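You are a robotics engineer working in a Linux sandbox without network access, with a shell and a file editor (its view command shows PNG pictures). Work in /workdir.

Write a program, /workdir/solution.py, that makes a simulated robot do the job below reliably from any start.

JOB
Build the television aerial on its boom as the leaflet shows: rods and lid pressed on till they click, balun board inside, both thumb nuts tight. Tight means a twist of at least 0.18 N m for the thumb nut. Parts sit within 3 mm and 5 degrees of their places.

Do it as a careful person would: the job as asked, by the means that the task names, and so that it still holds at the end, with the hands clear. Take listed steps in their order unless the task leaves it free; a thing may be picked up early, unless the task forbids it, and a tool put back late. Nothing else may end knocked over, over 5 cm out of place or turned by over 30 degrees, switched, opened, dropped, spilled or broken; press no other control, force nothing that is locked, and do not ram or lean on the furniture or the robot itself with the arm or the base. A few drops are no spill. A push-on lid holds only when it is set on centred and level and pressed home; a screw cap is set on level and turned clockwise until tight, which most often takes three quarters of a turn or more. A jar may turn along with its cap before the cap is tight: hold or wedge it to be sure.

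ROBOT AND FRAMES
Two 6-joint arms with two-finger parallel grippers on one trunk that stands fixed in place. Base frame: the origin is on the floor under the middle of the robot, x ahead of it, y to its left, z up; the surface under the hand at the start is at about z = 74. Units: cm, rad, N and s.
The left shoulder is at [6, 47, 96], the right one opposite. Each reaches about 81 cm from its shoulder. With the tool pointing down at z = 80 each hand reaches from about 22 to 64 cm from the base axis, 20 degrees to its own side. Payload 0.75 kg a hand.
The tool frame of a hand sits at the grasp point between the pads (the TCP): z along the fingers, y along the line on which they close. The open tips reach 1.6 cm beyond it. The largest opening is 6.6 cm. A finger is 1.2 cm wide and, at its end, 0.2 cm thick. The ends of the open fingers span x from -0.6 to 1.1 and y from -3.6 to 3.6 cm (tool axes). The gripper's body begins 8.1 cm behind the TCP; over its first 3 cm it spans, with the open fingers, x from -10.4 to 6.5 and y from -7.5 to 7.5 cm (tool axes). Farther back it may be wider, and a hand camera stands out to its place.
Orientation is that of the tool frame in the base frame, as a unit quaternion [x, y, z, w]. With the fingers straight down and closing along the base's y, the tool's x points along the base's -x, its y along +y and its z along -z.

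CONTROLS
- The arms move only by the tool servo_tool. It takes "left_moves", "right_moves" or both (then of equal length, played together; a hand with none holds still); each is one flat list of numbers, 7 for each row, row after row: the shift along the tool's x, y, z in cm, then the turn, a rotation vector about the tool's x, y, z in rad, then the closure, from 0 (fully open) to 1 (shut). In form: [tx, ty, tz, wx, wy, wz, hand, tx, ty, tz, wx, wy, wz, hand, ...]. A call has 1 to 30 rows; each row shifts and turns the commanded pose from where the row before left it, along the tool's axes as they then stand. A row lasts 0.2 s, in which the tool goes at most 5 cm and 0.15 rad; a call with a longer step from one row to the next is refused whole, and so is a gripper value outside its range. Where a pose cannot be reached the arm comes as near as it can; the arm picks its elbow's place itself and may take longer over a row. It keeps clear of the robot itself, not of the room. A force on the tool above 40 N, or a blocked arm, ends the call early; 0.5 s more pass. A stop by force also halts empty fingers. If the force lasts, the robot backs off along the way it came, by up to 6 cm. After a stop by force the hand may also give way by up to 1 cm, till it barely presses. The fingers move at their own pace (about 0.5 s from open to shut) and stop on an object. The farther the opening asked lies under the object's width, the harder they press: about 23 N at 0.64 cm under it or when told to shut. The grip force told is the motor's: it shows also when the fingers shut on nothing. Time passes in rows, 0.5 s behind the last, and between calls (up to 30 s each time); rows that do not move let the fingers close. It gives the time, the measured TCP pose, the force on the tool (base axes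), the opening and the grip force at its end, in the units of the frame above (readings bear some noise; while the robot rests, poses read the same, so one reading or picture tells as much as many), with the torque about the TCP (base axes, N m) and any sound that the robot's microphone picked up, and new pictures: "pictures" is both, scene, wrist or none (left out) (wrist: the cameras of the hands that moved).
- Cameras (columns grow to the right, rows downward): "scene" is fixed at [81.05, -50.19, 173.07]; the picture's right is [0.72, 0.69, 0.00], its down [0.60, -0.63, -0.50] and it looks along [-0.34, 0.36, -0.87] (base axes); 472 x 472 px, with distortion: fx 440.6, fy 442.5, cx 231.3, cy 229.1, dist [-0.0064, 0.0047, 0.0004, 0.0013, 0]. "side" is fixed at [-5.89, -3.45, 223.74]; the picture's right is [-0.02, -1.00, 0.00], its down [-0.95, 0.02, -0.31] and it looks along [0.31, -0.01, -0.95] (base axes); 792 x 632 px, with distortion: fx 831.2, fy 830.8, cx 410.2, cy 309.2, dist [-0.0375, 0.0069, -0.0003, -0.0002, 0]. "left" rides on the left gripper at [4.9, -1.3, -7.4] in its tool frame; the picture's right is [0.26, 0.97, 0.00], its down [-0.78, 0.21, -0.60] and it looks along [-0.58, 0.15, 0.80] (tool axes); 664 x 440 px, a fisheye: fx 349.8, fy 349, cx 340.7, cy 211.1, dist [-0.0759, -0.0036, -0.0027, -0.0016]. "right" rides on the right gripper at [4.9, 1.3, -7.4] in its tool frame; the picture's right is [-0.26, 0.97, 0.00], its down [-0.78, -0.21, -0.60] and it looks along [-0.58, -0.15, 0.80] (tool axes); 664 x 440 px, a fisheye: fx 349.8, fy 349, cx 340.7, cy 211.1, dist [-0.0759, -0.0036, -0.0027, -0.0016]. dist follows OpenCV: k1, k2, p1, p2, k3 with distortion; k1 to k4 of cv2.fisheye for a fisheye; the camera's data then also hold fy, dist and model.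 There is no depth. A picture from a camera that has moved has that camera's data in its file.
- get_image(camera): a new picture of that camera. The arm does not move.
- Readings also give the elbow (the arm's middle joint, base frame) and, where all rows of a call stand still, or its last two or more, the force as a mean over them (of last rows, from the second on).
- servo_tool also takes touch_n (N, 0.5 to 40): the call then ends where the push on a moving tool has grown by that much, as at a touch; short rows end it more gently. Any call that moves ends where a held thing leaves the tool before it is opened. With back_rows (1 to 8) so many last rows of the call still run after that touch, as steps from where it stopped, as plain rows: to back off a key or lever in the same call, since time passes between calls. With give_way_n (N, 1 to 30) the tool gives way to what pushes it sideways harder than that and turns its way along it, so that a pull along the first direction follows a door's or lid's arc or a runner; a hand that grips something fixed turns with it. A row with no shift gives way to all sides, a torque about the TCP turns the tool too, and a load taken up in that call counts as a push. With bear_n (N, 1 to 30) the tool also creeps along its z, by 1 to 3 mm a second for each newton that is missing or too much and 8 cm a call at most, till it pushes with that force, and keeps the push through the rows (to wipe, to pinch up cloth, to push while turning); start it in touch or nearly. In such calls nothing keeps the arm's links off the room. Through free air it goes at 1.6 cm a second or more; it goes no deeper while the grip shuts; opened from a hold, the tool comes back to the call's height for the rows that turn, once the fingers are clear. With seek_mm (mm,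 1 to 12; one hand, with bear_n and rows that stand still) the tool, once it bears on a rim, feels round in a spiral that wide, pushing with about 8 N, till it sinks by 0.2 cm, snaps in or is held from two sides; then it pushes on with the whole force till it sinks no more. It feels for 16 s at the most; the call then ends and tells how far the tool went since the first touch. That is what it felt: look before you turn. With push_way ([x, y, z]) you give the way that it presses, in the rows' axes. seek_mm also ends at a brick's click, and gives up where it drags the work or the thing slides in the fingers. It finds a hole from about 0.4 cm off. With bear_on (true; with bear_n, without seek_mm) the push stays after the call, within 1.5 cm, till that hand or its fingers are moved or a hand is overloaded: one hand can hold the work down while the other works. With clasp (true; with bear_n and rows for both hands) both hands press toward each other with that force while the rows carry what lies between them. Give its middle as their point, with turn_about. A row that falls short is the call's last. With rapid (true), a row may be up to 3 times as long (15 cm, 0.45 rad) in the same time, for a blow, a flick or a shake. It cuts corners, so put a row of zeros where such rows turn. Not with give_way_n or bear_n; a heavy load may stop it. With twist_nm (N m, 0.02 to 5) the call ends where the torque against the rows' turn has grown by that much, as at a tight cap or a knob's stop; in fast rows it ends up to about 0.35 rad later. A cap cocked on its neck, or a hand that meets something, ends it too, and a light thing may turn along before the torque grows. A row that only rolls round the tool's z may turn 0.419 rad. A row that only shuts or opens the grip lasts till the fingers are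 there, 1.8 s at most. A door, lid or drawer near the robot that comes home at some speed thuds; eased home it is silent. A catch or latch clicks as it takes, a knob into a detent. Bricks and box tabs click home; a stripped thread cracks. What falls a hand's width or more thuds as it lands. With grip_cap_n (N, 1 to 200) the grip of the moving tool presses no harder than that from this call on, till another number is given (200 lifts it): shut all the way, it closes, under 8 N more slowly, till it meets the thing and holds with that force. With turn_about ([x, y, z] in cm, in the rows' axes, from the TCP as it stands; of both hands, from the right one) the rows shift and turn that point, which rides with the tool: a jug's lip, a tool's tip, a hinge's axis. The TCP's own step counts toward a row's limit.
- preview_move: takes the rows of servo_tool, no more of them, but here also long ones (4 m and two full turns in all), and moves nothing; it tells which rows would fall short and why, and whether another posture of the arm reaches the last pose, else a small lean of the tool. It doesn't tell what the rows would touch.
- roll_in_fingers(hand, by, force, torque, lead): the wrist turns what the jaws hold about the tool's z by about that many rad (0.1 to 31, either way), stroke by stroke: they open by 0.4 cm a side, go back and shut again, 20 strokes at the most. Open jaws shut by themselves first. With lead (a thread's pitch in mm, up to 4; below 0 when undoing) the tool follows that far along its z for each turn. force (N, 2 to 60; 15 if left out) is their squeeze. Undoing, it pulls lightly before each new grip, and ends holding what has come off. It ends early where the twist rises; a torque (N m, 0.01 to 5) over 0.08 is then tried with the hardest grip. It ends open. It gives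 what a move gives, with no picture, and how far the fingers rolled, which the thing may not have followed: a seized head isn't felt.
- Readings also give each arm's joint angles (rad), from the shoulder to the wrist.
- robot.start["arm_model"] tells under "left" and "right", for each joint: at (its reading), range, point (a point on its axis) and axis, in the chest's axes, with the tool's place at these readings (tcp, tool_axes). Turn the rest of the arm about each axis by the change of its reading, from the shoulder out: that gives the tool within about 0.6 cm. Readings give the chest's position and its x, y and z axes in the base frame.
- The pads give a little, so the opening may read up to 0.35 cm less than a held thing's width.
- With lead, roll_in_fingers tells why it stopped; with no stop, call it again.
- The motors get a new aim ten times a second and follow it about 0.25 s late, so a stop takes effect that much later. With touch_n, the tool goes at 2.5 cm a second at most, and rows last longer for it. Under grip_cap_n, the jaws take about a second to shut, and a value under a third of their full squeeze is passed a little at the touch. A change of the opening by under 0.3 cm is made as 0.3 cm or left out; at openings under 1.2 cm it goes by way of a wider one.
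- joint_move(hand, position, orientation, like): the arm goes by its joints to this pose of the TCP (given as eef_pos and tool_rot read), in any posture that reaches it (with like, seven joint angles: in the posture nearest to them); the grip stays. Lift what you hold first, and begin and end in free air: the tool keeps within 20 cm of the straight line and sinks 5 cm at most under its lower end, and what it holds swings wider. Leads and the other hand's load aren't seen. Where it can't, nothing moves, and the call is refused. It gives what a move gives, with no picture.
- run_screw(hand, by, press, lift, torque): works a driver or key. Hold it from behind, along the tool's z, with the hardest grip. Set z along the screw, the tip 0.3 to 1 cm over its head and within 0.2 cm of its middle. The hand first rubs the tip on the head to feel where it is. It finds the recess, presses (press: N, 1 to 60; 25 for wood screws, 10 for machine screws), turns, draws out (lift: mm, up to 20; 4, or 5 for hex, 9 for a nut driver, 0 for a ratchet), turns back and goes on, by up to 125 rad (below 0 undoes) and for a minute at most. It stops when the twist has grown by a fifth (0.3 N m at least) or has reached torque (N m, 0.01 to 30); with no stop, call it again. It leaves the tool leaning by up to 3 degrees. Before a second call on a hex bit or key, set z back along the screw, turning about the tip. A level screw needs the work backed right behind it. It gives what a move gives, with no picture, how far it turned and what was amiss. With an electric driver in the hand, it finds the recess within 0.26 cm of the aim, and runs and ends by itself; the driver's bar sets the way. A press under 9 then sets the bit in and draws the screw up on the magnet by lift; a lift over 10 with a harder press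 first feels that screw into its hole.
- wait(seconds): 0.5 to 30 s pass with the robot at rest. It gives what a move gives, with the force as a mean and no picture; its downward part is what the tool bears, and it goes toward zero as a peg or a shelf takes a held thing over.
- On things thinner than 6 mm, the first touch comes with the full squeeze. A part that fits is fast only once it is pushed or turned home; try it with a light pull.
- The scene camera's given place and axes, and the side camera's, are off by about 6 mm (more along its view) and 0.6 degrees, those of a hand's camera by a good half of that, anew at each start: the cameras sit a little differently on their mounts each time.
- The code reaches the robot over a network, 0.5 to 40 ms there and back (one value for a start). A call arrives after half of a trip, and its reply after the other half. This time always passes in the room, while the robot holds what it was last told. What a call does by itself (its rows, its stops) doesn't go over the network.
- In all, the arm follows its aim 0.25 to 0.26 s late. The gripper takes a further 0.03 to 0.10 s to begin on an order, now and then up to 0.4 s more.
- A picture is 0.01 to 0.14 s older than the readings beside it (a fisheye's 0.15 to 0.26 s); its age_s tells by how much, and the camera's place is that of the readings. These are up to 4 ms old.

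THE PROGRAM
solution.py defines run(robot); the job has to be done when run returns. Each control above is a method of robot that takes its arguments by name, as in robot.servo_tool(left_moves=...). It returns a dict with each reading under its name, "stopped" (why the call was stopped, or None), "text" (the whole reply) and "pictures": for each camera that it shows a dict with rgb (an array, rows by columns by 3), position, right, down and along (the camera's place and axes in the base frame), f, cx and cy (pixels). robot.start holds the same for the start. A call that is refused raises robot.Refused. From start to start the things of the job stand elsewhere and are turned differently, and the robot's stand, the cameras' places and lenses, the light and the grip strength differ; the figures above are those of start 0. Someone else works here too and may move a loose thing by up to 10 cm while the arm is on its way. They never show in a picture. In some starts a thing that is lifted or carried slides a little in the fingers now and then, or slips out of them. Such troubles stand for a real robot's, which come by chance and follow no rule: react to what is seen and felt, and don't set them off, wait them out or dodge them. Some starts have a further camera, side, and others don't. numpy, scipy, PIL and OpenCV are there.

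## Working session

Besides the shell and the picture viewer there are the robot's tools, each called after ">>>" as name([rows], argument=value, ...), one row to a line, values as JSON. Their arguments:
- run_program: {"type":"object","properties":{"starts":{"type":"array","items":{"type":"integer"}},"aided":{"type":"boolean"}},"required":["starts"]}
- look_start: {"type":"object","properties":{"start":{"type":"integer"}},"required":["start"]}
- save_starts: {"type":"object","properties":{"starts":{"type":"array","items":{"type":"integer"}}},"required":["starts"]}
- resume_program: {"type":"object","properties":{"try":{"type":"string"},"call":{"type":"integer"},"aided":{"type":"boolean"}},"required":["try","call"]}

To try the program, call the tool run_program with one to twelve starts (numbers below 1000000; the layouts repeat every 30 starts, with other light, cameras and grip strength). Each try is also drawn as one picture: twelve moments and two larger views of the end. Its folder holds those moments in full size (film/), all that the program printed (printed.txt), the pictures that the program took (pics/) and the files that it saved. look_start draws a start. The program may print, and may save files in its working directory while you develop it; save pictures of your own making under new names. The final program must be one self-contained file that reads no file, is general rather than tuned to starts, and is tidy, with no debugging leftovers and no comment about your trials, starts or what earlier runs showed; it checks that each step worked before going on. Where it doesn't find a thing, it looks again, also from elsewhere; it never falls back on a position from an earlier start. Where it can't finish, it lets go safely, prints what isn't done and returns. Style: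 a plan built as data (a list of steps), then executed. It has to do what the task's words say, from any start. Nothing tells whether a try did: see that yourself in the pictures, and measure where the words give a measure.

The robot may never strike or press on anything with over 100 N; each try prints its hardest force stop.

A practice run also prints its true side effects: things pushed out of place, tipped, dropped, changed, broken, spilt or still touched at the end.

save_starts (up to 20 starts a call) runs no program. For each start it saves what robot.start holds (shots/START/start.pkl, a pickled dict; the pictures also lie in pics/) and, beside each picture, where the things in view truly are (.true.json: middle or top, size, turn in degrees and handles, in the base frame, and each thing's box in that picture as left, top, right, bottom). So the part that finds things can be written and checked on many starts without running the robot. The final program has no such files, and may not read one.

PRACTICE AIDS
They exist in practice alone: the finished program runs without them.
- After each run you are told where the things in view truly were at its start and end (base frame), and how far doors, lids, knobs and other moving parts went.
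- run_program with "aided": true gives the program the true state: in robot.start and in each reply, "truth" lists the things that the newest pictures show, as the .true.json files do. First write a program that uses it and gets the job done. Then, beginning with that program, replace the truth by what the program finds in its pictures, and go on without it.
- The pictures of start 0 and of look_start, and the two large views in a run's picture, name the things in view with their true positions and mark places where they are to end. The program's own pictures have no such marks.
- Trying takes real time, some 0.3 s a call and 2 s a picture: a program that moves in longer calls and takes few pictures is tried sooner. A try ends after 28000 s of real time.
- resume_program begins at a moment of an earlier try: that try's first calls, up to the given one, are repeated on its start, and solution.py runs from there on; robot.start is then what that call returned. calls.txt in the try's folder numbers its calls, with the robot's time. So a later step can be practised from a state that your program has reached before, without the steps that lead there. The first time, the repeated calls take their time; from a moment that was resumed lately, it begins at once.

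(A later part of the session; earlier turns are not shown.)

```bash
cd /workdir && cat src/i_bench.py && cat src/e_fit.py
```

```text
# ------------------------------------------------------- what is on the bench

DOWN = turn(Y, np.pi)
# Views for the first survey: the spot looked at (toward the arm's own side, away from the robot), heading, distance.
SURVEY = [(12, -7, 0, 36), (36, -7, 60, 34), (36, 8, 150, 34), (12, 8, -60, 34), (22, 0, -120, 30), (4, 0, 100, 30)]


class Setback(Exception):
    """A step did not work out, and may be tried anew."""


class Part:
    def __init__(self, kind, T):
        self.kind, self.T = kind, T
        self.fitted = self.doubted = self.vetted = False


@functools.cache
def looking_attitudes():
    leans = [0 * X] + [rot(toward * DEG * Z) @ X * lean * DEG for lean in (15, 30, 45) for toward in range(0, 360, 30)]
    return np.concatenate([pose(R=rot(lean)) @ turn(Z, np.arange(0, 360, 30) * DEG) @ DOWN for lean in leans])


class Bench:
    """Keeps track of the board, the boom and the parts, and of the arms' errors, by pictures."""

    def __init__(self, picture):
        view = View(picture)
        self.board, blueness = find_board(view)
        leaflet, contrast = find_leaflet(view, self.board)
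        self.certainty = min(blueness / 0.2, contrast / 0.55)
        self.fixtures, self.parts = [(BOOM, self.board), (LEAFLET, leaflet)], []
        self.sky = Space(raised(self.board, 12.5), [(LEAFLET, raised(leaflet, 8))])

    def things(self, *but):
        return self.fixtures + [(p.kind.shape, p.T) for p in self.parts if p not in but]

    def space(self, *but, more=()):
        return Space(self.board, self.things(*but) + list(more))

    def loose(self, kind=None):
        return [p for p in self.parts if kind in (None, p.kind) and not p.fitted]

    def vantage(self, arm, target, heading, distance):
        """A tool pose, high above everything, from which the hand's camera looks down on the target."""
        eye, attitudes = arm.mount[:3, 3], looking_attitudes()
        gaze = unit(5.4 * Z - eye)
        wanted = rot(-arm.sign * heading * DEG * Z) @ ((target - arm.shoulder) * [1, 1, 0])
        cost = angle(attitudes[:, :3, :3] @ gaze, -Z) + 0.7 * angle(-attitudes[:, :3, 0] * [1, 1, 0], wanted)
        tools = shifted(attitudes, target - carry(attitudes, eye + distance * gaze))[cost.argsort()]
        return next((T for T in tools[np.isfinite(strain(arm, tools))] if self.sky.clearance(hand_solid(OPENING), T) > 1.4), None)

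    @staticmethod
    def picture(arm):
        view = View(arm.stand_still(pictures='wrist')['pictures'][arm.side])
        view.q, view.opening = arm.q, arm.width
        return view

    @staticmethod
    def mask_fingers(arm, view):
        view.clear &= ~view.silhouette(finger_blades(view.opening) + finger_roots(view.opening), inv(arm.seat), 4)

    def register(self, arm, view, others=(), seed=0):
        """Finds the camera's true pose from the board and the boom, and learns the arm's errors from it."""
        slope = arm.camera_slope(view.q)
        expected = slope @ arm.doubt @ slope.T
        camera, board = Belief(arm.camera_at(view.q), expected), Belief(self.board)
        blur = view.focal[0] * np.sqrt(np.trace(expected[3:, 3:]) + np.trace(expected[:3, :3]) / 30 ** 2)
        boom = Sight(view, camera, BOOM, board)
        if blur > 10:
            search([Sight(view, camera, BORDER, board), boom], camera, most=400, worth=300, seed=seed)
        hidden = [Sight(view, camera, shape, Belief(T)) for shape, T in others]
        support, edges = fit([Sight(view, camera, BOARD, board), boom], (12, 8, 5, 3), hidden)
        arm.learn(slope, expected, log6(inv(camera.prior) @ camera.T), camera.covariance)
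        view.camera = camera.T
        return (2 * support - 1) @ edges

    def calibrate(self, arm, views):
        """Finds the camera's seat from the open fingers, then the errors that best explain all the views."""
        camera = find_camera_seat(views, arm.mount, arm.doubt[SEAT, SEAT])
        arm.error[SEAT], arm.doubt[SEAT, SEAT] = log6(inv(arm.mount) @ camera.T), camera.covariance + spread(0.02, 0.05)
        for view in views:
            self.mask_fingers(arm, view)
        before, outcomes = (arm.error, arm.doubt), []

        def go_through(order, seed):
            score = 0
            for view in order:
                arm.forget(100)
                score += self.register(arm, view, seed=seed)
            return score

        for seed in range(2 * len(views)):
            arm.error, arm.doubt = before
            order = views[seed // 2:] + views[:seed // 2]
            outcomes.append((go_through(order[::-1] if seed % 2 else order, seed), arm.error, arm.doubt))
        _, arm.error, doubt = max(outcomes, key=lambda outcome: outcome[0])
        arm.doubt = doubt + 0.01 * before[1]
        score = go_through(views, 0)
        for view in views:
            view.discount(self.board)
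        return score

    def look(self, arm, view=None, held=None):
        """Places a picture of this hand's camera, and notes which parts are no longer where they lay."""
        view = view or self.picture(arm)
        self.mask_fingers(arm, view)
        self.register(arm, view, self.things()[1:])
        view.discount(self.board)
        sights = covers(view, self.things())
        for part, sight in zip(self.parts, sights[len(self.fixtures):]):
            if not part.fitted and part is not held and norm(view.camera[:3, 3] - part.T[:3, 3]) < 35:
                fill, share = colour_fit([sight], sights)
                part.doubted |= share > 0.6 and fill < 0.22
        return view

    def sightings(self, views, spots):
        """In how many of the views each spot (board's frame) shows well."""
        count = np.zeros(len(spots))
        for view in views:
            p = carry(inv(view.camera) @ self.board, spots)
            count += (view.clear & ~view.covered(self.things()))[view.index(view.pixels(p))] * ramp(norm(p), 50, 35)
        return count

    def take_stock(self, views, missing, patch=WORK_AREA):
        """Adds those of the missing parts (kind: number) that the views show; gives the places of unsure finds."""
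        scan, hints = Scan(views, self.board, patch), []
        for kind, number in missing.items():
            sure, unsure = scan.parts(kind, number, self.things())
            self.parts += [Part(kind, find.T) for find in sure]
            hints += [find.T[:3, 3] for find in unsure[:2 * (number - len(sure))]]
        return hints

    def place_exactly(self, part, view):
        """Corrects a lying part's pose from a close view; False where the part is not there."""
        kind, known, middle = part.kind, self.things(part), carry(part.T, part.kind.shape.middle)

        def attempt(T, **options):
            return refine(kind, T, [view], self.board, known, **options)

        def likelihood(find, worth=evidence):
            far, turned = gap(part.T @ pose(kind.shape.centre), kind.twin(find.T, part.T) @ pose(kind.shape.centre))
            return worth(find) - 0.05 * min(far, 2) - 0.12 * min(turned, 1) - 0.4 * sunk(kind, inv(self.board) @ find.T)

        group = next(Scan([view], self.board, carry(inv(self.board), middle)[:2] + [[-2], [2]]).candidates(kind, known, 1, 8), [])
        best = max([attempt(part.T, jolt=NO_JOLT)] + [attempt(T) for T in [part.T] + group], key=likelihood)
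        for T, gaze in (part.T, Z), (best.T, middle - view.camera[:3, 3]):
            best = max([best] + second_thoughts(kind, T, [view], self.board, known, gaze), key=likelihood)
        as_thought = gap(kind.twin(best.T, part.T), part.T)[1] < 40 * DEG
        for k, jolt in enumerate(0.7 * np.random.default_rng(0).normal(size=(40, 6))):
            if merit(best) > 1.85 - 0.02 * k and k > 3:
                break
            level, start = k % 4 < 2, part.T if k % 2 and as_thought else best.T
            rival = attempt(attempt(start, level=level, jolt=jolt).T, level=level, jolt=NO_JOLT)
            tilt = angle(kind.twin(rival.T, best.T)[2, :3], best.T[2, :3])
            if likelihood(rival, merit) > likelihood(best, merit) + (0.005 if level else 0.05 + 0.5 * tilt):
                best = rival
        part.T, part.doubted = (kind.twin(best.T, part.T), False) if convincing(best) else (part.T, True)
        return not part.doubted

    def find_on_seat(self, part, view, seat):
        """How the part truly sits, where it has just been let go."""
        A = adjoint(pose(part.kind.shape.centre))
        sights = [Sight(view, Belief(view.camera), part.kind.shape, Belief(seat, A @ spread(0.2, 2.5) @ A.T))]
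        others = covers(view, self.things(part))
        return appraise(sights, others, *fit(sights, (8, 5, 4, 3), others, faith=0.1))

    def find_hold(self, arm, view, kind, hold):
        """The pose in the tool's frame of a part that was held at hold and may have slid; None where it is not seen."""
        view.camera = arm.camera_at(view.q)
        view.discount(self.board)
        camera, pinch = Belief(arm.seat), pose(FINGERTIP - 0.4 * Z)
        A = adjoint(inv(hold) @ pinch)
        fingers = [Sight(view, camera, Solid(finger_blades(view.opening) + finger_roots(view.opening)), Belief(np.eye(4)))]

        def attempt(T, slack, reaches):
            body = Belief(T, A @ spread([0.1 * slack, 0.04, 0.1 * slack], [0.8, 1.5 * slack, 0.8]) @ A.T)
            sights = [Sight(view, camera, kind.shape, body)]
            return appraise(sights, fingers, *fit(sights, reaches, fingers, faith=0.1))

        def likelihood(find):
            far, turned = gap(inv(hold) @ pinch, inv(find.T) @ pinch)
            return find.support + 0.5 * find.fill - 0.1 * far - 0.25 * turned

        slides = pose(np.array(list(itertools.product(np.arange(-0.9, 1, 0.3), [0], np.arange(-0.9, 1, 0.3)))))
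        starts = [hold]
        for pivot in np.array([0, -7, 7, -16, 16, -28, 28, -42, 42]) * DEG:
            poses = pinch @ slides @ turn(Y, pivot) @ inv(pinch) @ hold
            starts += list(poses[colour_score(Sight(view, camera, kind.shape, Belief(poses))).argsort()[-2:]])
        rough = sorted((attempt(T, 3, (12, 7, 4)) for T in starts), key=likelihood)[-3:]
        moved = max((attempt(attempt(find.T, 3, (8, 5)).T, 2, (4, 3)) for find in rough), key=likelihood)
        kept = attempt(hold, 1.2, (5, 4, 3))
        best = moved if likelihood(moved) > likelihood(kept) + 0.03 else kept
        return best if convincing(best) or best.support > 0.7 and best.fill > 0.3 else None

# ------------------------------------------------- fitting shapes to pictures

ROUNDING = 0.03  # how far a real, rounded edge may lie from its model


class Belief:
    """A pose that pictures may correct, unless it comes without a covariance."""

    def __init__(self, T, covariance=None):
        self.T, self.prior, self.covariance = T, T, covariance
        self.info = None if covariance is None else np.linalg.inv(covariance)


Sight = namedtuple('Sight', 'view camera shape body')


def relative(sight):
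    return inv(sight.camera.T) @ sight.body.T


def colour_score(sight, most=250, mask=None):
    """How many pixels that the shape would fill have its colours, less those that have not."""
    shape, view, T = sight.shape, sight.view, relative(sight)
    every = -(-len(shape.face) // most)
    p = carry(T, shape.face[::every])
    facing = np.maximum(-(p * (shape.normal[::every] @ np.swapaxes(T[..., :3, :3], -1, -2))).sum(-1), 0)
    pixels = every * shape.area[::every] * facing / norm(p) ** 3 * view.focal[0] ** 2
    rows, columns = view.index(view.pixels(p))
    gain = 2 * view.suits[shape.face_colour[::every], rows, columns].astype(np.float32) - 1
    return (pixels * gain * (view.clear if mask is None else mask)[rows, columns]).sum(-1)


def search(sights, belief, scales=(1, 0.6, 0.35, 0.2), count=250, most=250, worth=30, seed=0):
    """Moves the belief, within its doubt, to where the shapes' colours suit the pictures best."""
    root, random = np.linalg.cholesky(belief.covariance), np.random.default_rng(seed)
    best = np.linalg.solve(root, log6(inv(belief.prior) @ belief.T))
    for scale in scales:
        trials = np.vstack([best, best + scale * random.normal(size=(count, 6))])
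        belief.T = belief.prior @ exp6(trials @ root.T)
        score = sum(colour_score(sight, most) for sight in sights) - 0.5 * worth * (trials ** 2).sum(1)
        best = trials[score.argmax()]
    belief.T = belief.prior @ exp6(root @ best)
    return score.max()


def in_sight(sight, points, others):
    """Which points (camera frame) are in the picture and behind neither fingers nor other things."""
    clear = sight.view.usable(sight.view.pixels(points))
    for other in others:
        if other.view is sight.view and other is not sight and clear.any():
            back = inv(relative(other))
            eye, p = back[:3, 3], carry(back, points)
            along = p - eye
            t = np.clip((along @ (other.shape.centre - eye)) / (along * along).sum(1), 0, 1)
            near = clear & (np.linalg.norm(eye + t[:, None] * along - other.shape.centre, axis=1) < other.shape.radius)
            if near.any():
                clear[near] = ~other.shape.hides(eye, p[near] - 0.15 * unit(along[near]), 0.03)
    return clear


def edge_points(sight, others):
    """The shape's visible edge points: camera frame place, pixel, outward normal in the picture."""
    shape, view, T = sight.shape, sight.view, relative(sight)
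    index, rim = shape.outline(inv(T)[:3, 3])
    p = carry(T, shape.edge[index])
    keep = in_sight(sight, p, others)
    index, rim, p = index[keep], rim[keep], p[keep]
    uv, J = view.pixels(p), view.pixel_jacobian(p)
    along = np.einsum('nij,nj->ni', J, shape.tangent[index] @ T[:3, :3].T)
    out = np.einsum('nij,nj->ni', J, (shape.side1[index] + shape.side2[index]) @ T[:3, :3].T)
    normal = unit(along[:, ::-1] * [1, -1])
    normal *= np.where((normal * out).sum(1) < 0, -1, 1)[:, None]
    weight = np.clip(np.linalg.norm(along, axis=1) * shape.spacing[index] / 6, 0, 1.5)
    return index, rim, p, uv, normal, np.einsum('ni,nij->nj', normal, J), weight


def fit(sights, reaches=(8, 4, 3), covers=(), faith=0.25):
    """Moves the beliefs till the shapes' edges lie on edges of the pictures.

    Gives each sight's share of supported edge points and their number, and leaves on each belief the
    covariance that remains."""
    free = []
    for belief in [b for s in sights for b in (s.camera, s.body)]:
        if belief.info is not None and not any(belief is b for b in free):
            free.append(belief)
    slot = {id(b): slice(6 * k, 6 * k + 6) for k, b in enumerate(free)}
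    size, everything = 6 * len(free), list(sights) + list(covers)
    for reach in reaches:
        points = []
        for k, sight in enumerate(sights):
            index, rim, p, uv, normal, slope, weight = edge_points(sight, everything)
            J = np.zeros((len(p), size))
            if id(sight.camera) in slot:
                J[:, slot[id(sight.camera)]] = -np.hstack([slope, np.cross(p, slope)])
            if id(sight.body) in slot:
                local = slope @ relative(sight)[:3, :3]
                J[:, slot[id(sight.body)]] = np.hstack([local, np.cross(sight.shape.edge[index], local)])
            offset, strength = sight.view.edges_across(uv, normal, reach, sight.shape.edge_colour[index], rim)
            points.append((J, offset, strength, weight, np.full(len(p), k), ROUNDING * sight.view.focal[0] / norm(p)))
        J, offset, strength, weight, owner, slop = map(np.concatenate, zip(*points))
        prior, pull = np.zeros((size, size)), np.zeros(size)
        for b in free:
            prior[slot[id(b)], slot[id(b)]] = b.info
            pull[slot[id(b)]] = b.info @ log6(inv(b.T) @ b.prior)
        step = np.zeros(size)
        for sigma in np.hypot(np.geomspace(0.6 * reach, max(0.65, 0.15 * reach), 8)[:, None], slop):
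            share = strength * np.exp(-0.5 * ((offset - (J @ step)[:, None]) / sigma[:, None]) ** 2)
            share /= share.sum(1, keepdims=True) + 0.08
            trust = weight * faith / np.maximum(sigma, 1.0) ** 2
            H = J.T @ (J * (trust * share.sum(1))[:, None]) + prior
            step = np.linalg.solve(H, J.T @ (trust * (share * offset).sum(1)) + pull)
        for b in free:
            b.T = b.T @ exp6(step[slot[id(b)]])
    covariance = np.linalg.inv(H)
    for b in free:
        b.covariance = covariance[slot[id(b)], slot[id(b)]]
    hit = (strength * (np.abs(offset - (J @ step)[:, None]) < 1 + slop[:, None])).max(1) > 0.15
    total = np.bincount(owner, weight, len(sights))
    return np.bincount(owner, weight * hit, len(sights)) / np.maximum(total, 1e-6), total
```

```bash
cd /workdir && cat src/j_work.py
```

```text
# ------------------------------------------------------------------- the work

Step = namedtuple('Step', 'what kind seats fasten')
TIGHT, NUT_MOST_TURN, NUT_GRIP_HEIGHT, NUT_OPENING = 0.18, 56, 3.9, 3.3
PATIENCE = 26


class Builder:
    """Carries out the steps of a plan: looks, plans the carries, does the first one, and looks again."""

    def __init__(self, robot, plan):
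        self.robot, self.plan = robot, plan
        self.arms = [Arm(robot, side) for side in ('left', 'right')]
        self.wanted = {kind: sum(len(step.seats) for step in plan if step.kind is kind) for kind in KINDS}
        self.bench, self.active, self.shunned = None, None, []
        self.held, self.hold, self.taken_at = None, None, None

    # Moving

    def park_pose(self, arm):
        return shifted(DOWN, [30, -arm.sign * 47, 105])

    def travel(self, arm, T, opening=None, space=None, first=()):
        """Takes the tool to T by a free route, which may begin with given postures; the other arm keeps away."""
        if self.active not in (None, arm):
            self.park()
        self.active = arm
        space, end = space or self.bench.space(self.held), arm.joints_for(T)
        load = self.held and (self.held.kind.shape, self.hold)
        width = round(float(arm.width if opening is None else max(opening, 0)), 1)
        if np.isnan(end).any():
            raise Setback('out of reach')
        route = space.route(arm, first[-1] if len(first) else arm.q, end, width, load)
        if route is None:
            raise Setback('no free way')
        if not len(first):
            arm.regain_step()
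        if opening is not None:
            arm.closure = 1 - opening / OPENING
        if not arm.follow(list(first) + route, functools.partial(space.speeds, arm, width, load)):
            raise Setback(arm.reply['stopped'] or 'out of reach')

    def park(self):
        if self.active:
            self.travel(self.active, self.park_pose(self.active))
            self.active = None

    # Finding the parts

    def survey(self):
        """Finds the board, learns each arm's errors from pictures of it, and finds the parts in the same pictures."""
        self.bench, views = Bench(self.robot.start['pictures']['scene']), []
        for arm in self.arms[::-1]:
            self.travel(arm, self.park_pose(arm), OPENING, self.bench.sky)
            self.active = None
        for camera in ('scene', 'side'):
            if self.bench.certainty < 1 and camera in self.robot.start['pictures']:
                other = Bench(self.robot.get_image(camera=camera)['pictures'][camera])
                self.bench = max(self.bench, other, key=lambda bench: bench.certainty)
        for arm in self.arms:
            own = []
            for aside, ahead, heading, distance in SURVEY:
                T = self.bench.vantage(arm, carry(self.bench.board, [arm.sign * aside, ahead, 0]), heading, distance)
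                if T is not None:
                    self.travel(arm, T, OPENING, self.bench.sky)
                    own.append(self.bench.picture(arm))
            self.bench.calibrate(arm, own)
            views += own
            self.travel(arm, self.park_pose(arm), OPENING, self.bench.sky)
            self.active = None
        self.seek_missing(views, self.bench.take_stock(views, self.missing()))

    def missing(self):
        short = {kind: n - sum(p.kind is kind for p in self.bench.parts) for kind, n in self.wanted.items()}
        return {kind: n for kind, n in short.items() if n > 0}

    def seek_missing(self, views, hints, most=16):
        """Looks for parts that are unaccounted for: at the hinted places first, then wherever least has been seen."""
        bench = self.bench
        spots = np.array([(x, y, 0) for x in np.arange(-52, 53, 2) for y in np.arange(-21, 26, 2)], float)
        for shape, T in bench.fixtures:
            spots = spots[shape.depths(carry(inv(T) @ bench.board, spots + 0.5 * Z)).min(1) > 0.5]
        nearness = np.exp(-(norm(spots[:, None] - spots) / 8) ** 2)
        worth = 0.1 + 0.3 ** bench.sightings(views, spots)
        for _ in range(most):
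            if not self.missing():
                return
            for rank, hint in enumerate(hints):
                worth += 10 / (1 + rank) * np.exp(-(norm((carry(bench.board, spots) - hint)[:, :2]) / 7) ** 2)
            spot = spots[(nearness @ worth).argmax()]
            target, fresh = carry(bench.board, spot), []
            arm = min(self.arms, key=lambda a: norm(a.shoulder - target))
            for heading in (-20, 100):
                T = bench.vantage(arm, target, heading, 29)
                if T is not None:
                    self.travel(arm, T, OPENING, bench.sky if bench.sky.clearance(hand_solid(OPENING), arm.tool) > 1 else None)
                    fresh.append(bench.look(arm))
            worth *= 0.3 ** bench.sightings(fresh, spots) * np.where(norm(spots - spot) < 6, 0.3, 1)
            hints = []
            if fresh:
                bench.take_stock(fresh, self.missing(), np.clip(spot[:2] + [[-20], [20]], *WORK_AREA))

    def clear_doubts(self):
        doubted = [p for p in self.bench.parts if p.doubted]
        self.bench.parts = [p for p in self.bench.parts if not p.doubted]
        self.seek_missing([], [p.T[:3, 3] for p in doubted])

    # Taking and setting down

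    def pick(self, part, hop):
        arm, grasp, bench = hop.arm, hop.grasp, self.bench
        space, around, planned = bench.space(), bench.space(part), swung(part.T, grasp) @ grasp.T
        back = planned @ pose(-4.5 * Z)
        if not space.free(arm, arm.joints_for(back[None]), 0.6, grasp.opening):
            back = back @ pose(2 * Z)
        self.shunned.append((arm, planned))
        self.travel(arm, back, grasp.opening)
        if not bench.place_exactly(part, bench.look(arm)):
            raise Setback(f'the {part.kind.name} is not where it lay')
        T = swung(part.T, grasp) @ grasp.T
        far, turned = gap(planned, T)
        if far > 1.5 or turned > 12 * DEG or not around.free(arm, arm.joints_for(T[None]), 0.05, grasp.opening):
            raise Setback(f'the {part.kind.name} lies differently')
        short = T @ pose(-2.0 * Z)
        if arm.line(short, 2) and arm.settle(short, 0.15, 2) and arm.line(T) and arm.settle(T, tries=4):
            if grasp.skew:
                arm.set_opening(0, grip_cap_n=6)
            arm.set_opening(0, grip_cap_n=200)
            if abs(arm.width - grasp.width + 0.1) < 0.35:
                self.held, self.taken_at = part, T
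                self.hold = inv(grasp.T @ exp6(log6(inv(T) @ arm.tool) * [1, 0, 1, 0, 1, 0]))
                self.shunned.pop()
                return
        self.let_go(arm, grasp.opening)
        raise Setback(f'missed the {part.kind.name}')

    def carry_over(self, arm, target, offset):
        """Lifts the held part and brings it near the target; looks at how it is held and where the hand truly is."""
        part, space = self.held, self.bench.space(self.held)
        shifts = space.lift(arm, arm.tool, round(float(arm.width), 1), (part.kind.shape, self.hold))
        lift = arm.joints_for(shifted(arm.tool, np.outer([1, 2], Z) if shifts is None else shifts))
        self.travel(arm, shifted(target @ inv(self.hold), offset), first=lift[~np.isnan(lift[:, 0])] if arm.in_step else ())
        return self.check_hold(arm)

    def check_hold(self, arm):
        """Looks at the held part; False where it seems to be there but cannot be made out."""
        part = self.held
        if arm.width < 0.3:
            raise Setback(f'the {part.kind.name} has slipped out')
        view = self.bench.picture(arm)
        find = self.bench.find_hold(arm, view, part.kind, self.hold)
        self.hold = find.T if find else self.hold
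        part.T = arm.tool @ self.hold
        self.bench.look(arm, view, part)
        return bool(find)

    def let_go(self, arm, opening):
        """Opens the fingers and draws them back."""
        arm.set_opening(opening)
        self.held = None
        arm.line(arm.tool @ pose(-2.5 * Z), 1.5)

    def aim(self, arm, target, opening):
        """The tool's pose that puts the held part, as it is held now, at the target."""
        T = target @ inv(self.hold)
        if not self.bench.space(self.held).free(arm, arm.joints_for(T[None]), 0, opening):
            raise Setback(f'the {self.held.kind.name} has slid too far in the fingers')
        return T

    def set_down(self, part, hop):
        arm, space = hop.arm, self.bench.space(part)
        way = space.way_out(arm, hop.target @ hop.grasp.T, hop.grasp.width, (part.kind.shape, self.hold))
        offset = 2 * (Z if way is None else way)
        self.carry_over(arm, hop.target, offset)
        T = self.aim(arm, hop.target, hop.grasp.opening)
        if gap(arm.tool, shifted(T, offset))[1] > 4 * DEG:
            arm.line(shifted(T, offset))
        if not arm.line(raised(T, 0.05)):
            raise Setback(f'could not set the {part.kind.name} down')
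        part.doubted = not arm.settle(T, 0.15, 2)
        part.T = shifted(hop.target, ((arm.tool @ self.hold)[:3, 3] - hop.target[:3, 3]) * [1, 1, 0])
        part.vetted = False
        self.let_go(arm, hop.grasp.opening)

    def move(self, part, hop):
        self.pick(part, hop)
        self.set_down(part, hop)

    def empty_hand(self, failures):
        """After a setback: sets down what the hand holds, or notes that it is lost.

        Where that has failed before, the part goes back to where it was taken, or at last straight down."""
        arm, part = self.active, self.held
        if arm.width > 0.3 and failures < 2:
            self.check_hold(arm)
            width, space = round(float(arm.width) + 0.1, 1), self.bench.space(part)
            source = End(part.T, None, (arm, Grasp(inv(self.hold), width, min(width + 1.2, OPENING), 0, None)))
            goals = [End(T, space) for step in self.plan if step.kind is part.kind for T in self.open_seats(step)]
            chain = plan_hops(self.arms, part.kind, [source], goals, space) or plan_harder(self.arms, part.kind, [source], [], space)
            if chain:
                return self.set_down(part, chain.hops[0])
        if arm.width > 0.3 and failures > 3:
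            arm.line(raised(arm.tool, BOARD_TOP + 1.5 - arm.tool[2, 3]), 0.5, touch_n=10)
        elif arm.width > 0.3 and gap(arm.tool, self.taken_at)[0] > 1:
            self.travel(arm, raised(self.taken_at, 3))
            short = BOARD_TOP - carry(self.taken_at @ self.hold, part.kind.shape.corners)[:, 2].min()
            arm.line(raised(self.taken_at, np.clip(short, 0.2, 1.5)), 0.8)
        part.T, part.doubted = arm.tool @ self.hold, True
        self.let_go(arm, min(max(arm.width, 2) + 1.2, OPENING))

    # Fitting

    def height(self, arm, seat):
        return (arm.tool @ self.hold)[2, 3] - seat[2, 3]

    def pass_gate(self, arm, T, seat, gate):
        """Lines the held part up just above where it may catch, and lets it down past there, feeling round if it does."""
        above, below = raised(T, gate + 0.3), raised(T, gate - 0.55)

        def through():
            return self.height(arm, seat) < gate - 0.3

        for radius in (0.15, 0.25):
            if through() or not (arm.line(above) and arm.settle(above, 0.09, 3, self.hold[:3, 3], 0.3)):
                break
            arm.line(below, 0.4, slack=0.13)
            if not through():
                circle = carry(turn(Z, np.arange(9) * np.pi / 4), radius * X)
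                arm.follow(arm.joints_for(shifted(below, np.vstack([circle, 0 * X]))), 0.8 * radius)
        return through()

    def lower(self, arm, seat, gates):
        """Lets the held part down past these heights over its seat; where it catches, looks again and tries anew."""
        for attempt in range(3):
            if attempt and not self.check_hold(arm):
                break
            T = self.aim(arm, seat, round(float(arm.width) + 0.6, 1))
            if all(self.pass_gate(arm, T, seat, gate) for gate in gates):
                return T
            self.back_off(arm, seat)
        raise Setback(f'the {self.held.kind.name} does not go on')

    def back_off(self, arm, seat):
        arm.line(raised(arm.tool, self.held.kind.gates[0] + 1 - self.height(arm, seat)), 0.8)

    def lean_on(self, arm, seat, force):
        arm.press(raised(seat @ inv(self.hold), self.height(arm, seat) - 0.1), force, self.hold[:3, 3])

    def press_till_click(self, arm, seat, forces):
        for force in forces:
            if not arm.clicked:
                self.lean_on(arm, seat, force)
        arm.press(arm.tool, 0, self.hold[:3, 3])
        return arm.clicked

    def take_higher(self, arm):
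        """Takes a part that rests on its seat anew, so that the fingertips cannot bear on the seat."""
        T, resting = raised(arm.tool, 0.3), arm.tool @ self.hold
        arm.set_opening(arm.width + 0.7)
        if arm.line(T):
            arm.settle(T)
        arm.set_opening(0)
        self.hold = inv(arm.tool) @ resting

    def press_on(self, arm, seat):
        """Presses the part on till it clicks."""
        arm.clicked = False
        T = self.lower(arm, seat, self.held.kind.gates)
        if self.height(arm, seat) > 0.3:
            arm.line(raised(T, 0.1), 0.5)
        if not self.press_till_click(arm, seat, (6, 14, 20)) and self.height(arm, seat) < 0.25:
            self.take_higher(arm)
        if not (arm.clicked or self.press_till_click(arm, seat, (14, 23, 32))):
            self.back_off(arm, seat)
            raise Setback(f'the {self.held.kind.name} does not click')

    def rest_on(self, arm, seat):
        """Lets the part down till its seat bears it."""
        T = self.lower(arm, seat, self.held.kind.gates)
        arm.line(raised(T, 0.05), 0.5)
        self.lean_on(arm, seat, 2)
        if self.height(arm, seat) > 0.3:
            self.back_off(arm, seat)
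            raise Setback(f'the {self.held.kind.name} does not go home')

    def screw_on(self, arm, seat):
        """Starts the nut on its stud, and turns it down stroke by stroke till it is tight."""
        grip = frame(carry(seat, NUT_GRIP_HEIGHT * Z), (seat @ inv(self.hold))[:3, 1], -Z)
        back, forth = self.bench.space(self.held).sweep(arm, grip, NUT_OPENING)
        turns = [seat @ turn(Z, -a) for a in (np.clip(forth - 1.2, back, 0), min(forth, 1.2))]
        self.lower(arm, turns[0], NUT.gates)
        for S in turns:
            self.lean_on(arm, S, 2)
        begin, idle = grip @ turn(Z, back), [0.08]
        for _ in range(3):
            if not self.spin_down(arm, begin, forth - back, idle):
                break
            if self.tighten(arm, begin, forth - back, np.median(idle)):
                return
        self.back_off(arm, seat)
        raise Setback('the thumb nut does not get tight')

    @staticmethod
    def regrip(arm, begin, within):
        """Lets go of the nut, rolls back to where a stroke begins, and takes it anew."""
        arm.set_opening(NUT_OPENING)
        arm.regain_step()
        arm.roll(arm.sign * (arm.joints_for(begin)[5] - arm.command[5]))
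        arm.settle(begin, within, 3, upright=0.4)
        arm.set_opening(0)

    def spin_down(self, arm, begin, stroke, idle):
        """Turns the nut till it meets its seat, and notes the twist that the joint reads while it runs free."""
        for turned in np.arange(0, NUT_MOST_TURN, max(stroke, 0.5)):
            self.regrip(arm, begin, 0.15 if turned else 0.1)
            if not arm.roll(stroke, 0.4 if turned + stroke < 27 else 0.2, twist_nm=0.1):
                return True
            idle.append(arm.twist)
        return False

    def tighten(self, arm, begin, stroke, idle):
        """Turns on in small steps till the twist is well over the mark, or the fingers slip with enough of it."""
        self.regrip(arm, begin, 0.1)
        twists = []
        for _ in range(min(16, int(stroke / 0.05))):
            arm.roll(0.05)
            twists.append(arm.twist - idle)
            if sum(twists[-2:]) / 2 > TIGHT + 0.11:
                break
        return sum(twists[-3:]) / 3 > TIGHT + 0.03

    def fit_on(self, part, hop, fasten):
        """Takes the part, fastens it on its seat, and checks that it has stayed there."""
        arm, seat, name = hop.arm, hop.target, part.kind.name
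        self.pick(part, hop)
        self.shunned.append((arm, seat @ hop.grasp.T))
        if not self.carry_over(arm, seat, (part.kind.gates[0] + 1) * Z):
            raise Setback(f'cannot make out how the {name} is held')
        fasten(self, arm, seat)
        part.T = seat
        self.let_go(arm, min(hop.grasp.width + 0.8, OPENING))
        find = self.bench.find_on_seat(part, self.bench.look(arm, held=part), seat)
        if find.fill < 0.3:
            part.doubted = True
            raise Setback(f'the {name} has not stayed in its place')
        far, turned = gap(seat @ pose(part.kind.shape.centre), find.T @ pose(part.kind.shape.centre))
        if fasten is Builder.rest_on and convincing(find) and (far > 0.35 or turned > 5 * DEG):
            part.T = find.T
            raise Setback(f'the {name} sits askew')
        part.fitted = True
        self.shunned.pop()

    def press_again(self, arm):
        """After a pop near this arm: presses the clipped parts once more, till the one that has come loose clicks."""
        clipped = [step.kind for step in self.plan if step.fasten is Builder.press_on]
        for part in sorted((p for p in self.bench.parts if p.fitted and p.kind in clipped), key=lambda p: gap(p.T, arm.tool)[0]):
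            seat = End(part.T, self.bench.space(part))
            chain = plan_hops(self.arms, part.kind, [seat], [seat], seat.around)
            if chain and len(chain.hops) == 1:
                hop = chain.hops[0]
                self.pick(part, hop)
                hop.arm.clicked = False
                clicked, part.T = self.press_till_click(hop.arm, seat.T, (6, 14, 20)), seat.T
                self.let_go(hop.arm, min(hop.grasp.width + 0.8, OPENING))
                if clicked:
                    break
        arm.popped = False

    # Steps

    def seats(self, step):
        return [self.bench.board @ pose(seat) for seat in step.seats]

    def open_seats(self, step):
        return [T for T in self.seats(step)
                if not any(p.fitted and p.kind is step.kind and gap(p.T, T)[0] < 1 for p in self.bench.parts)]

    def early_hop(self, part):
        """A carry that the part needs now, because the aerial would stand in the way by the time of its turn; or None."""
        bench, kind = self.bench, part.kind
        last = max(k for k, step in enumerate(self.plan) if step.kind is kind)
        built = [(step.kind.shape, T) for step in self.plan[:last] for T in self.seats(step)]
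        seats = self.open_seats(self.plan[last])
        goals = [End(T, Space(bench.board, bench.fixtures + built)) for T in seats]
        built += [(kind.shape, T) for T in self.seats(self.plan[last]) if len(seats) > 1]
        gone = [p for p in bench.loose() if p.kind not in [step.kind for step in self.plan[last + 1:]]]
        then = bench.space(part, *gone, more=built)
        late = plan_hops(self.arms, kind, [End(part.T, then)], goals, then)
        if late and late.cost < 11.5 * len(late.hops) + 3:
            return None
        source, now = End(part.T, bench.space(part)), bench.space(part, more=built)
        early = plan_harder(self.arms, kind, [source], goals, now, self.shunned)
        if early and len(early.hops) > 1:
            return early.hops[0] if not late or early.cost < late.cost - 3 else None
        aside = None if late else plan_harder(self.arms, kind, [source], [], now, self.shunned)
        return aside and aside.hops[0]

    def look_ahead(self):
        """Moves the loose parts that would get out of reach to where they can be had later."""
        def distance(part):
            return abs(carry(inv(self.bench.board), part.T[:3, 3])[1])

        for part in sorted(self.bench.loose(), key=distance, reverse=True):
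            if not part.vetted:
                hop = self.early_hop(part)
                if hop:
                    self.move(part, hop)
                part.vetted = True

    def best_chain(self, step, *ignored):
        bench, loose = self.bench, self.bench.loose(step.kind)
        space = bench.space(*ignored, *loose if len(loose) == 1 else ())
        return loose and (plan_hops if ignored else plan_harder)(
            self.arms, step.kind, [End(p.T, bench.space(p, *ignored)) for p in loose],
            [End(T, space) for T in self.open_seats(step)], space, self.shunned)

    def make_room(self, step):
        """Moves aside a part that keeps the hands from the step's parts, their seats or a place in between."""
        bench = self.bench
        spots = np.array([T[:3, 3] for T in [p.T for p in bench.loose(step.kind)] + self.open_seats(step)])
        others = [p for p in bench.loose() if p.kind is not step.kind]
        for part in sorted(others, key=lambda p: norm(carry(p.T, p.kind.shape.cloud)[:, None] - spots).min()):
            chain = self.best_chain(step, part)
            if chain:
                needed = [thing for hop in chain.hops for T in (hop.source, hop.target)
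                          for thing in ((step.kind.shape, T), (hand_solid(hop.grasp.opening), T @ hop.grasp.T))]
                source = End(part.T, bench.space(part))
                aside = plan_harder(self.arms, part.kind, [source], [], bench.space(more=needed), self.shunned)
                if aside:
                    self.move(part, aside.hops[0])
                    part.vetted = True
                    return
        for part in bench.loose(step.kind):
            part.doubted = True
        raise Setback(f'no way to bring a {step.kind.name} to its place')

    def advance(self, step):
        """Does the first carry of the best chain that brings one more of the step's parts to its seat."""
        chain = self.best_chain(step)
        if not chain:
            return self.make_room(step)
        part, hop = self.bench.loose(step.kind)[chain.first], chain.hops[0]
        if len(chain.hops) > 1:
            self.move(part, hop)
            part.vetted = True
        else:
            self.fit_on(part, hop, step.fasten)

    def complete(self, step):
        """Works at a step till all its seats are filled, or till too many carries and setbacks have come without a gain."""
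        effort, stuck = Counter(), 0
        while (left := len(self.open_seats(step))) and effort[left] < PATIENCE:
            effort[left] += 1
            try:
                if self.held:
                    stuck += 1
                    self.empty_hand(stuck - 1)
                stuck = 0
                for arm in self.arms:
                    if arm.popped:
                        self.press_again(arm)
                self.clear_doubts()
                self.look_ahead()
                self.advance(step)
            except Setback as setback:
                print(f'{step.what}: {setback}')
                effort[left] += 1
        return not left

    def withdraw(self):
        """Lets go of whatever is held, and takes the hands clear."""
        for failures in (2, 4):
            try:
                if self.held:
                    self.empty_hand(failures)
                return self.park()
            except Setback as setback:
                print(f'withdrawing: {setback}')
        self.active.line(raised(self.active.tool, 12))
```

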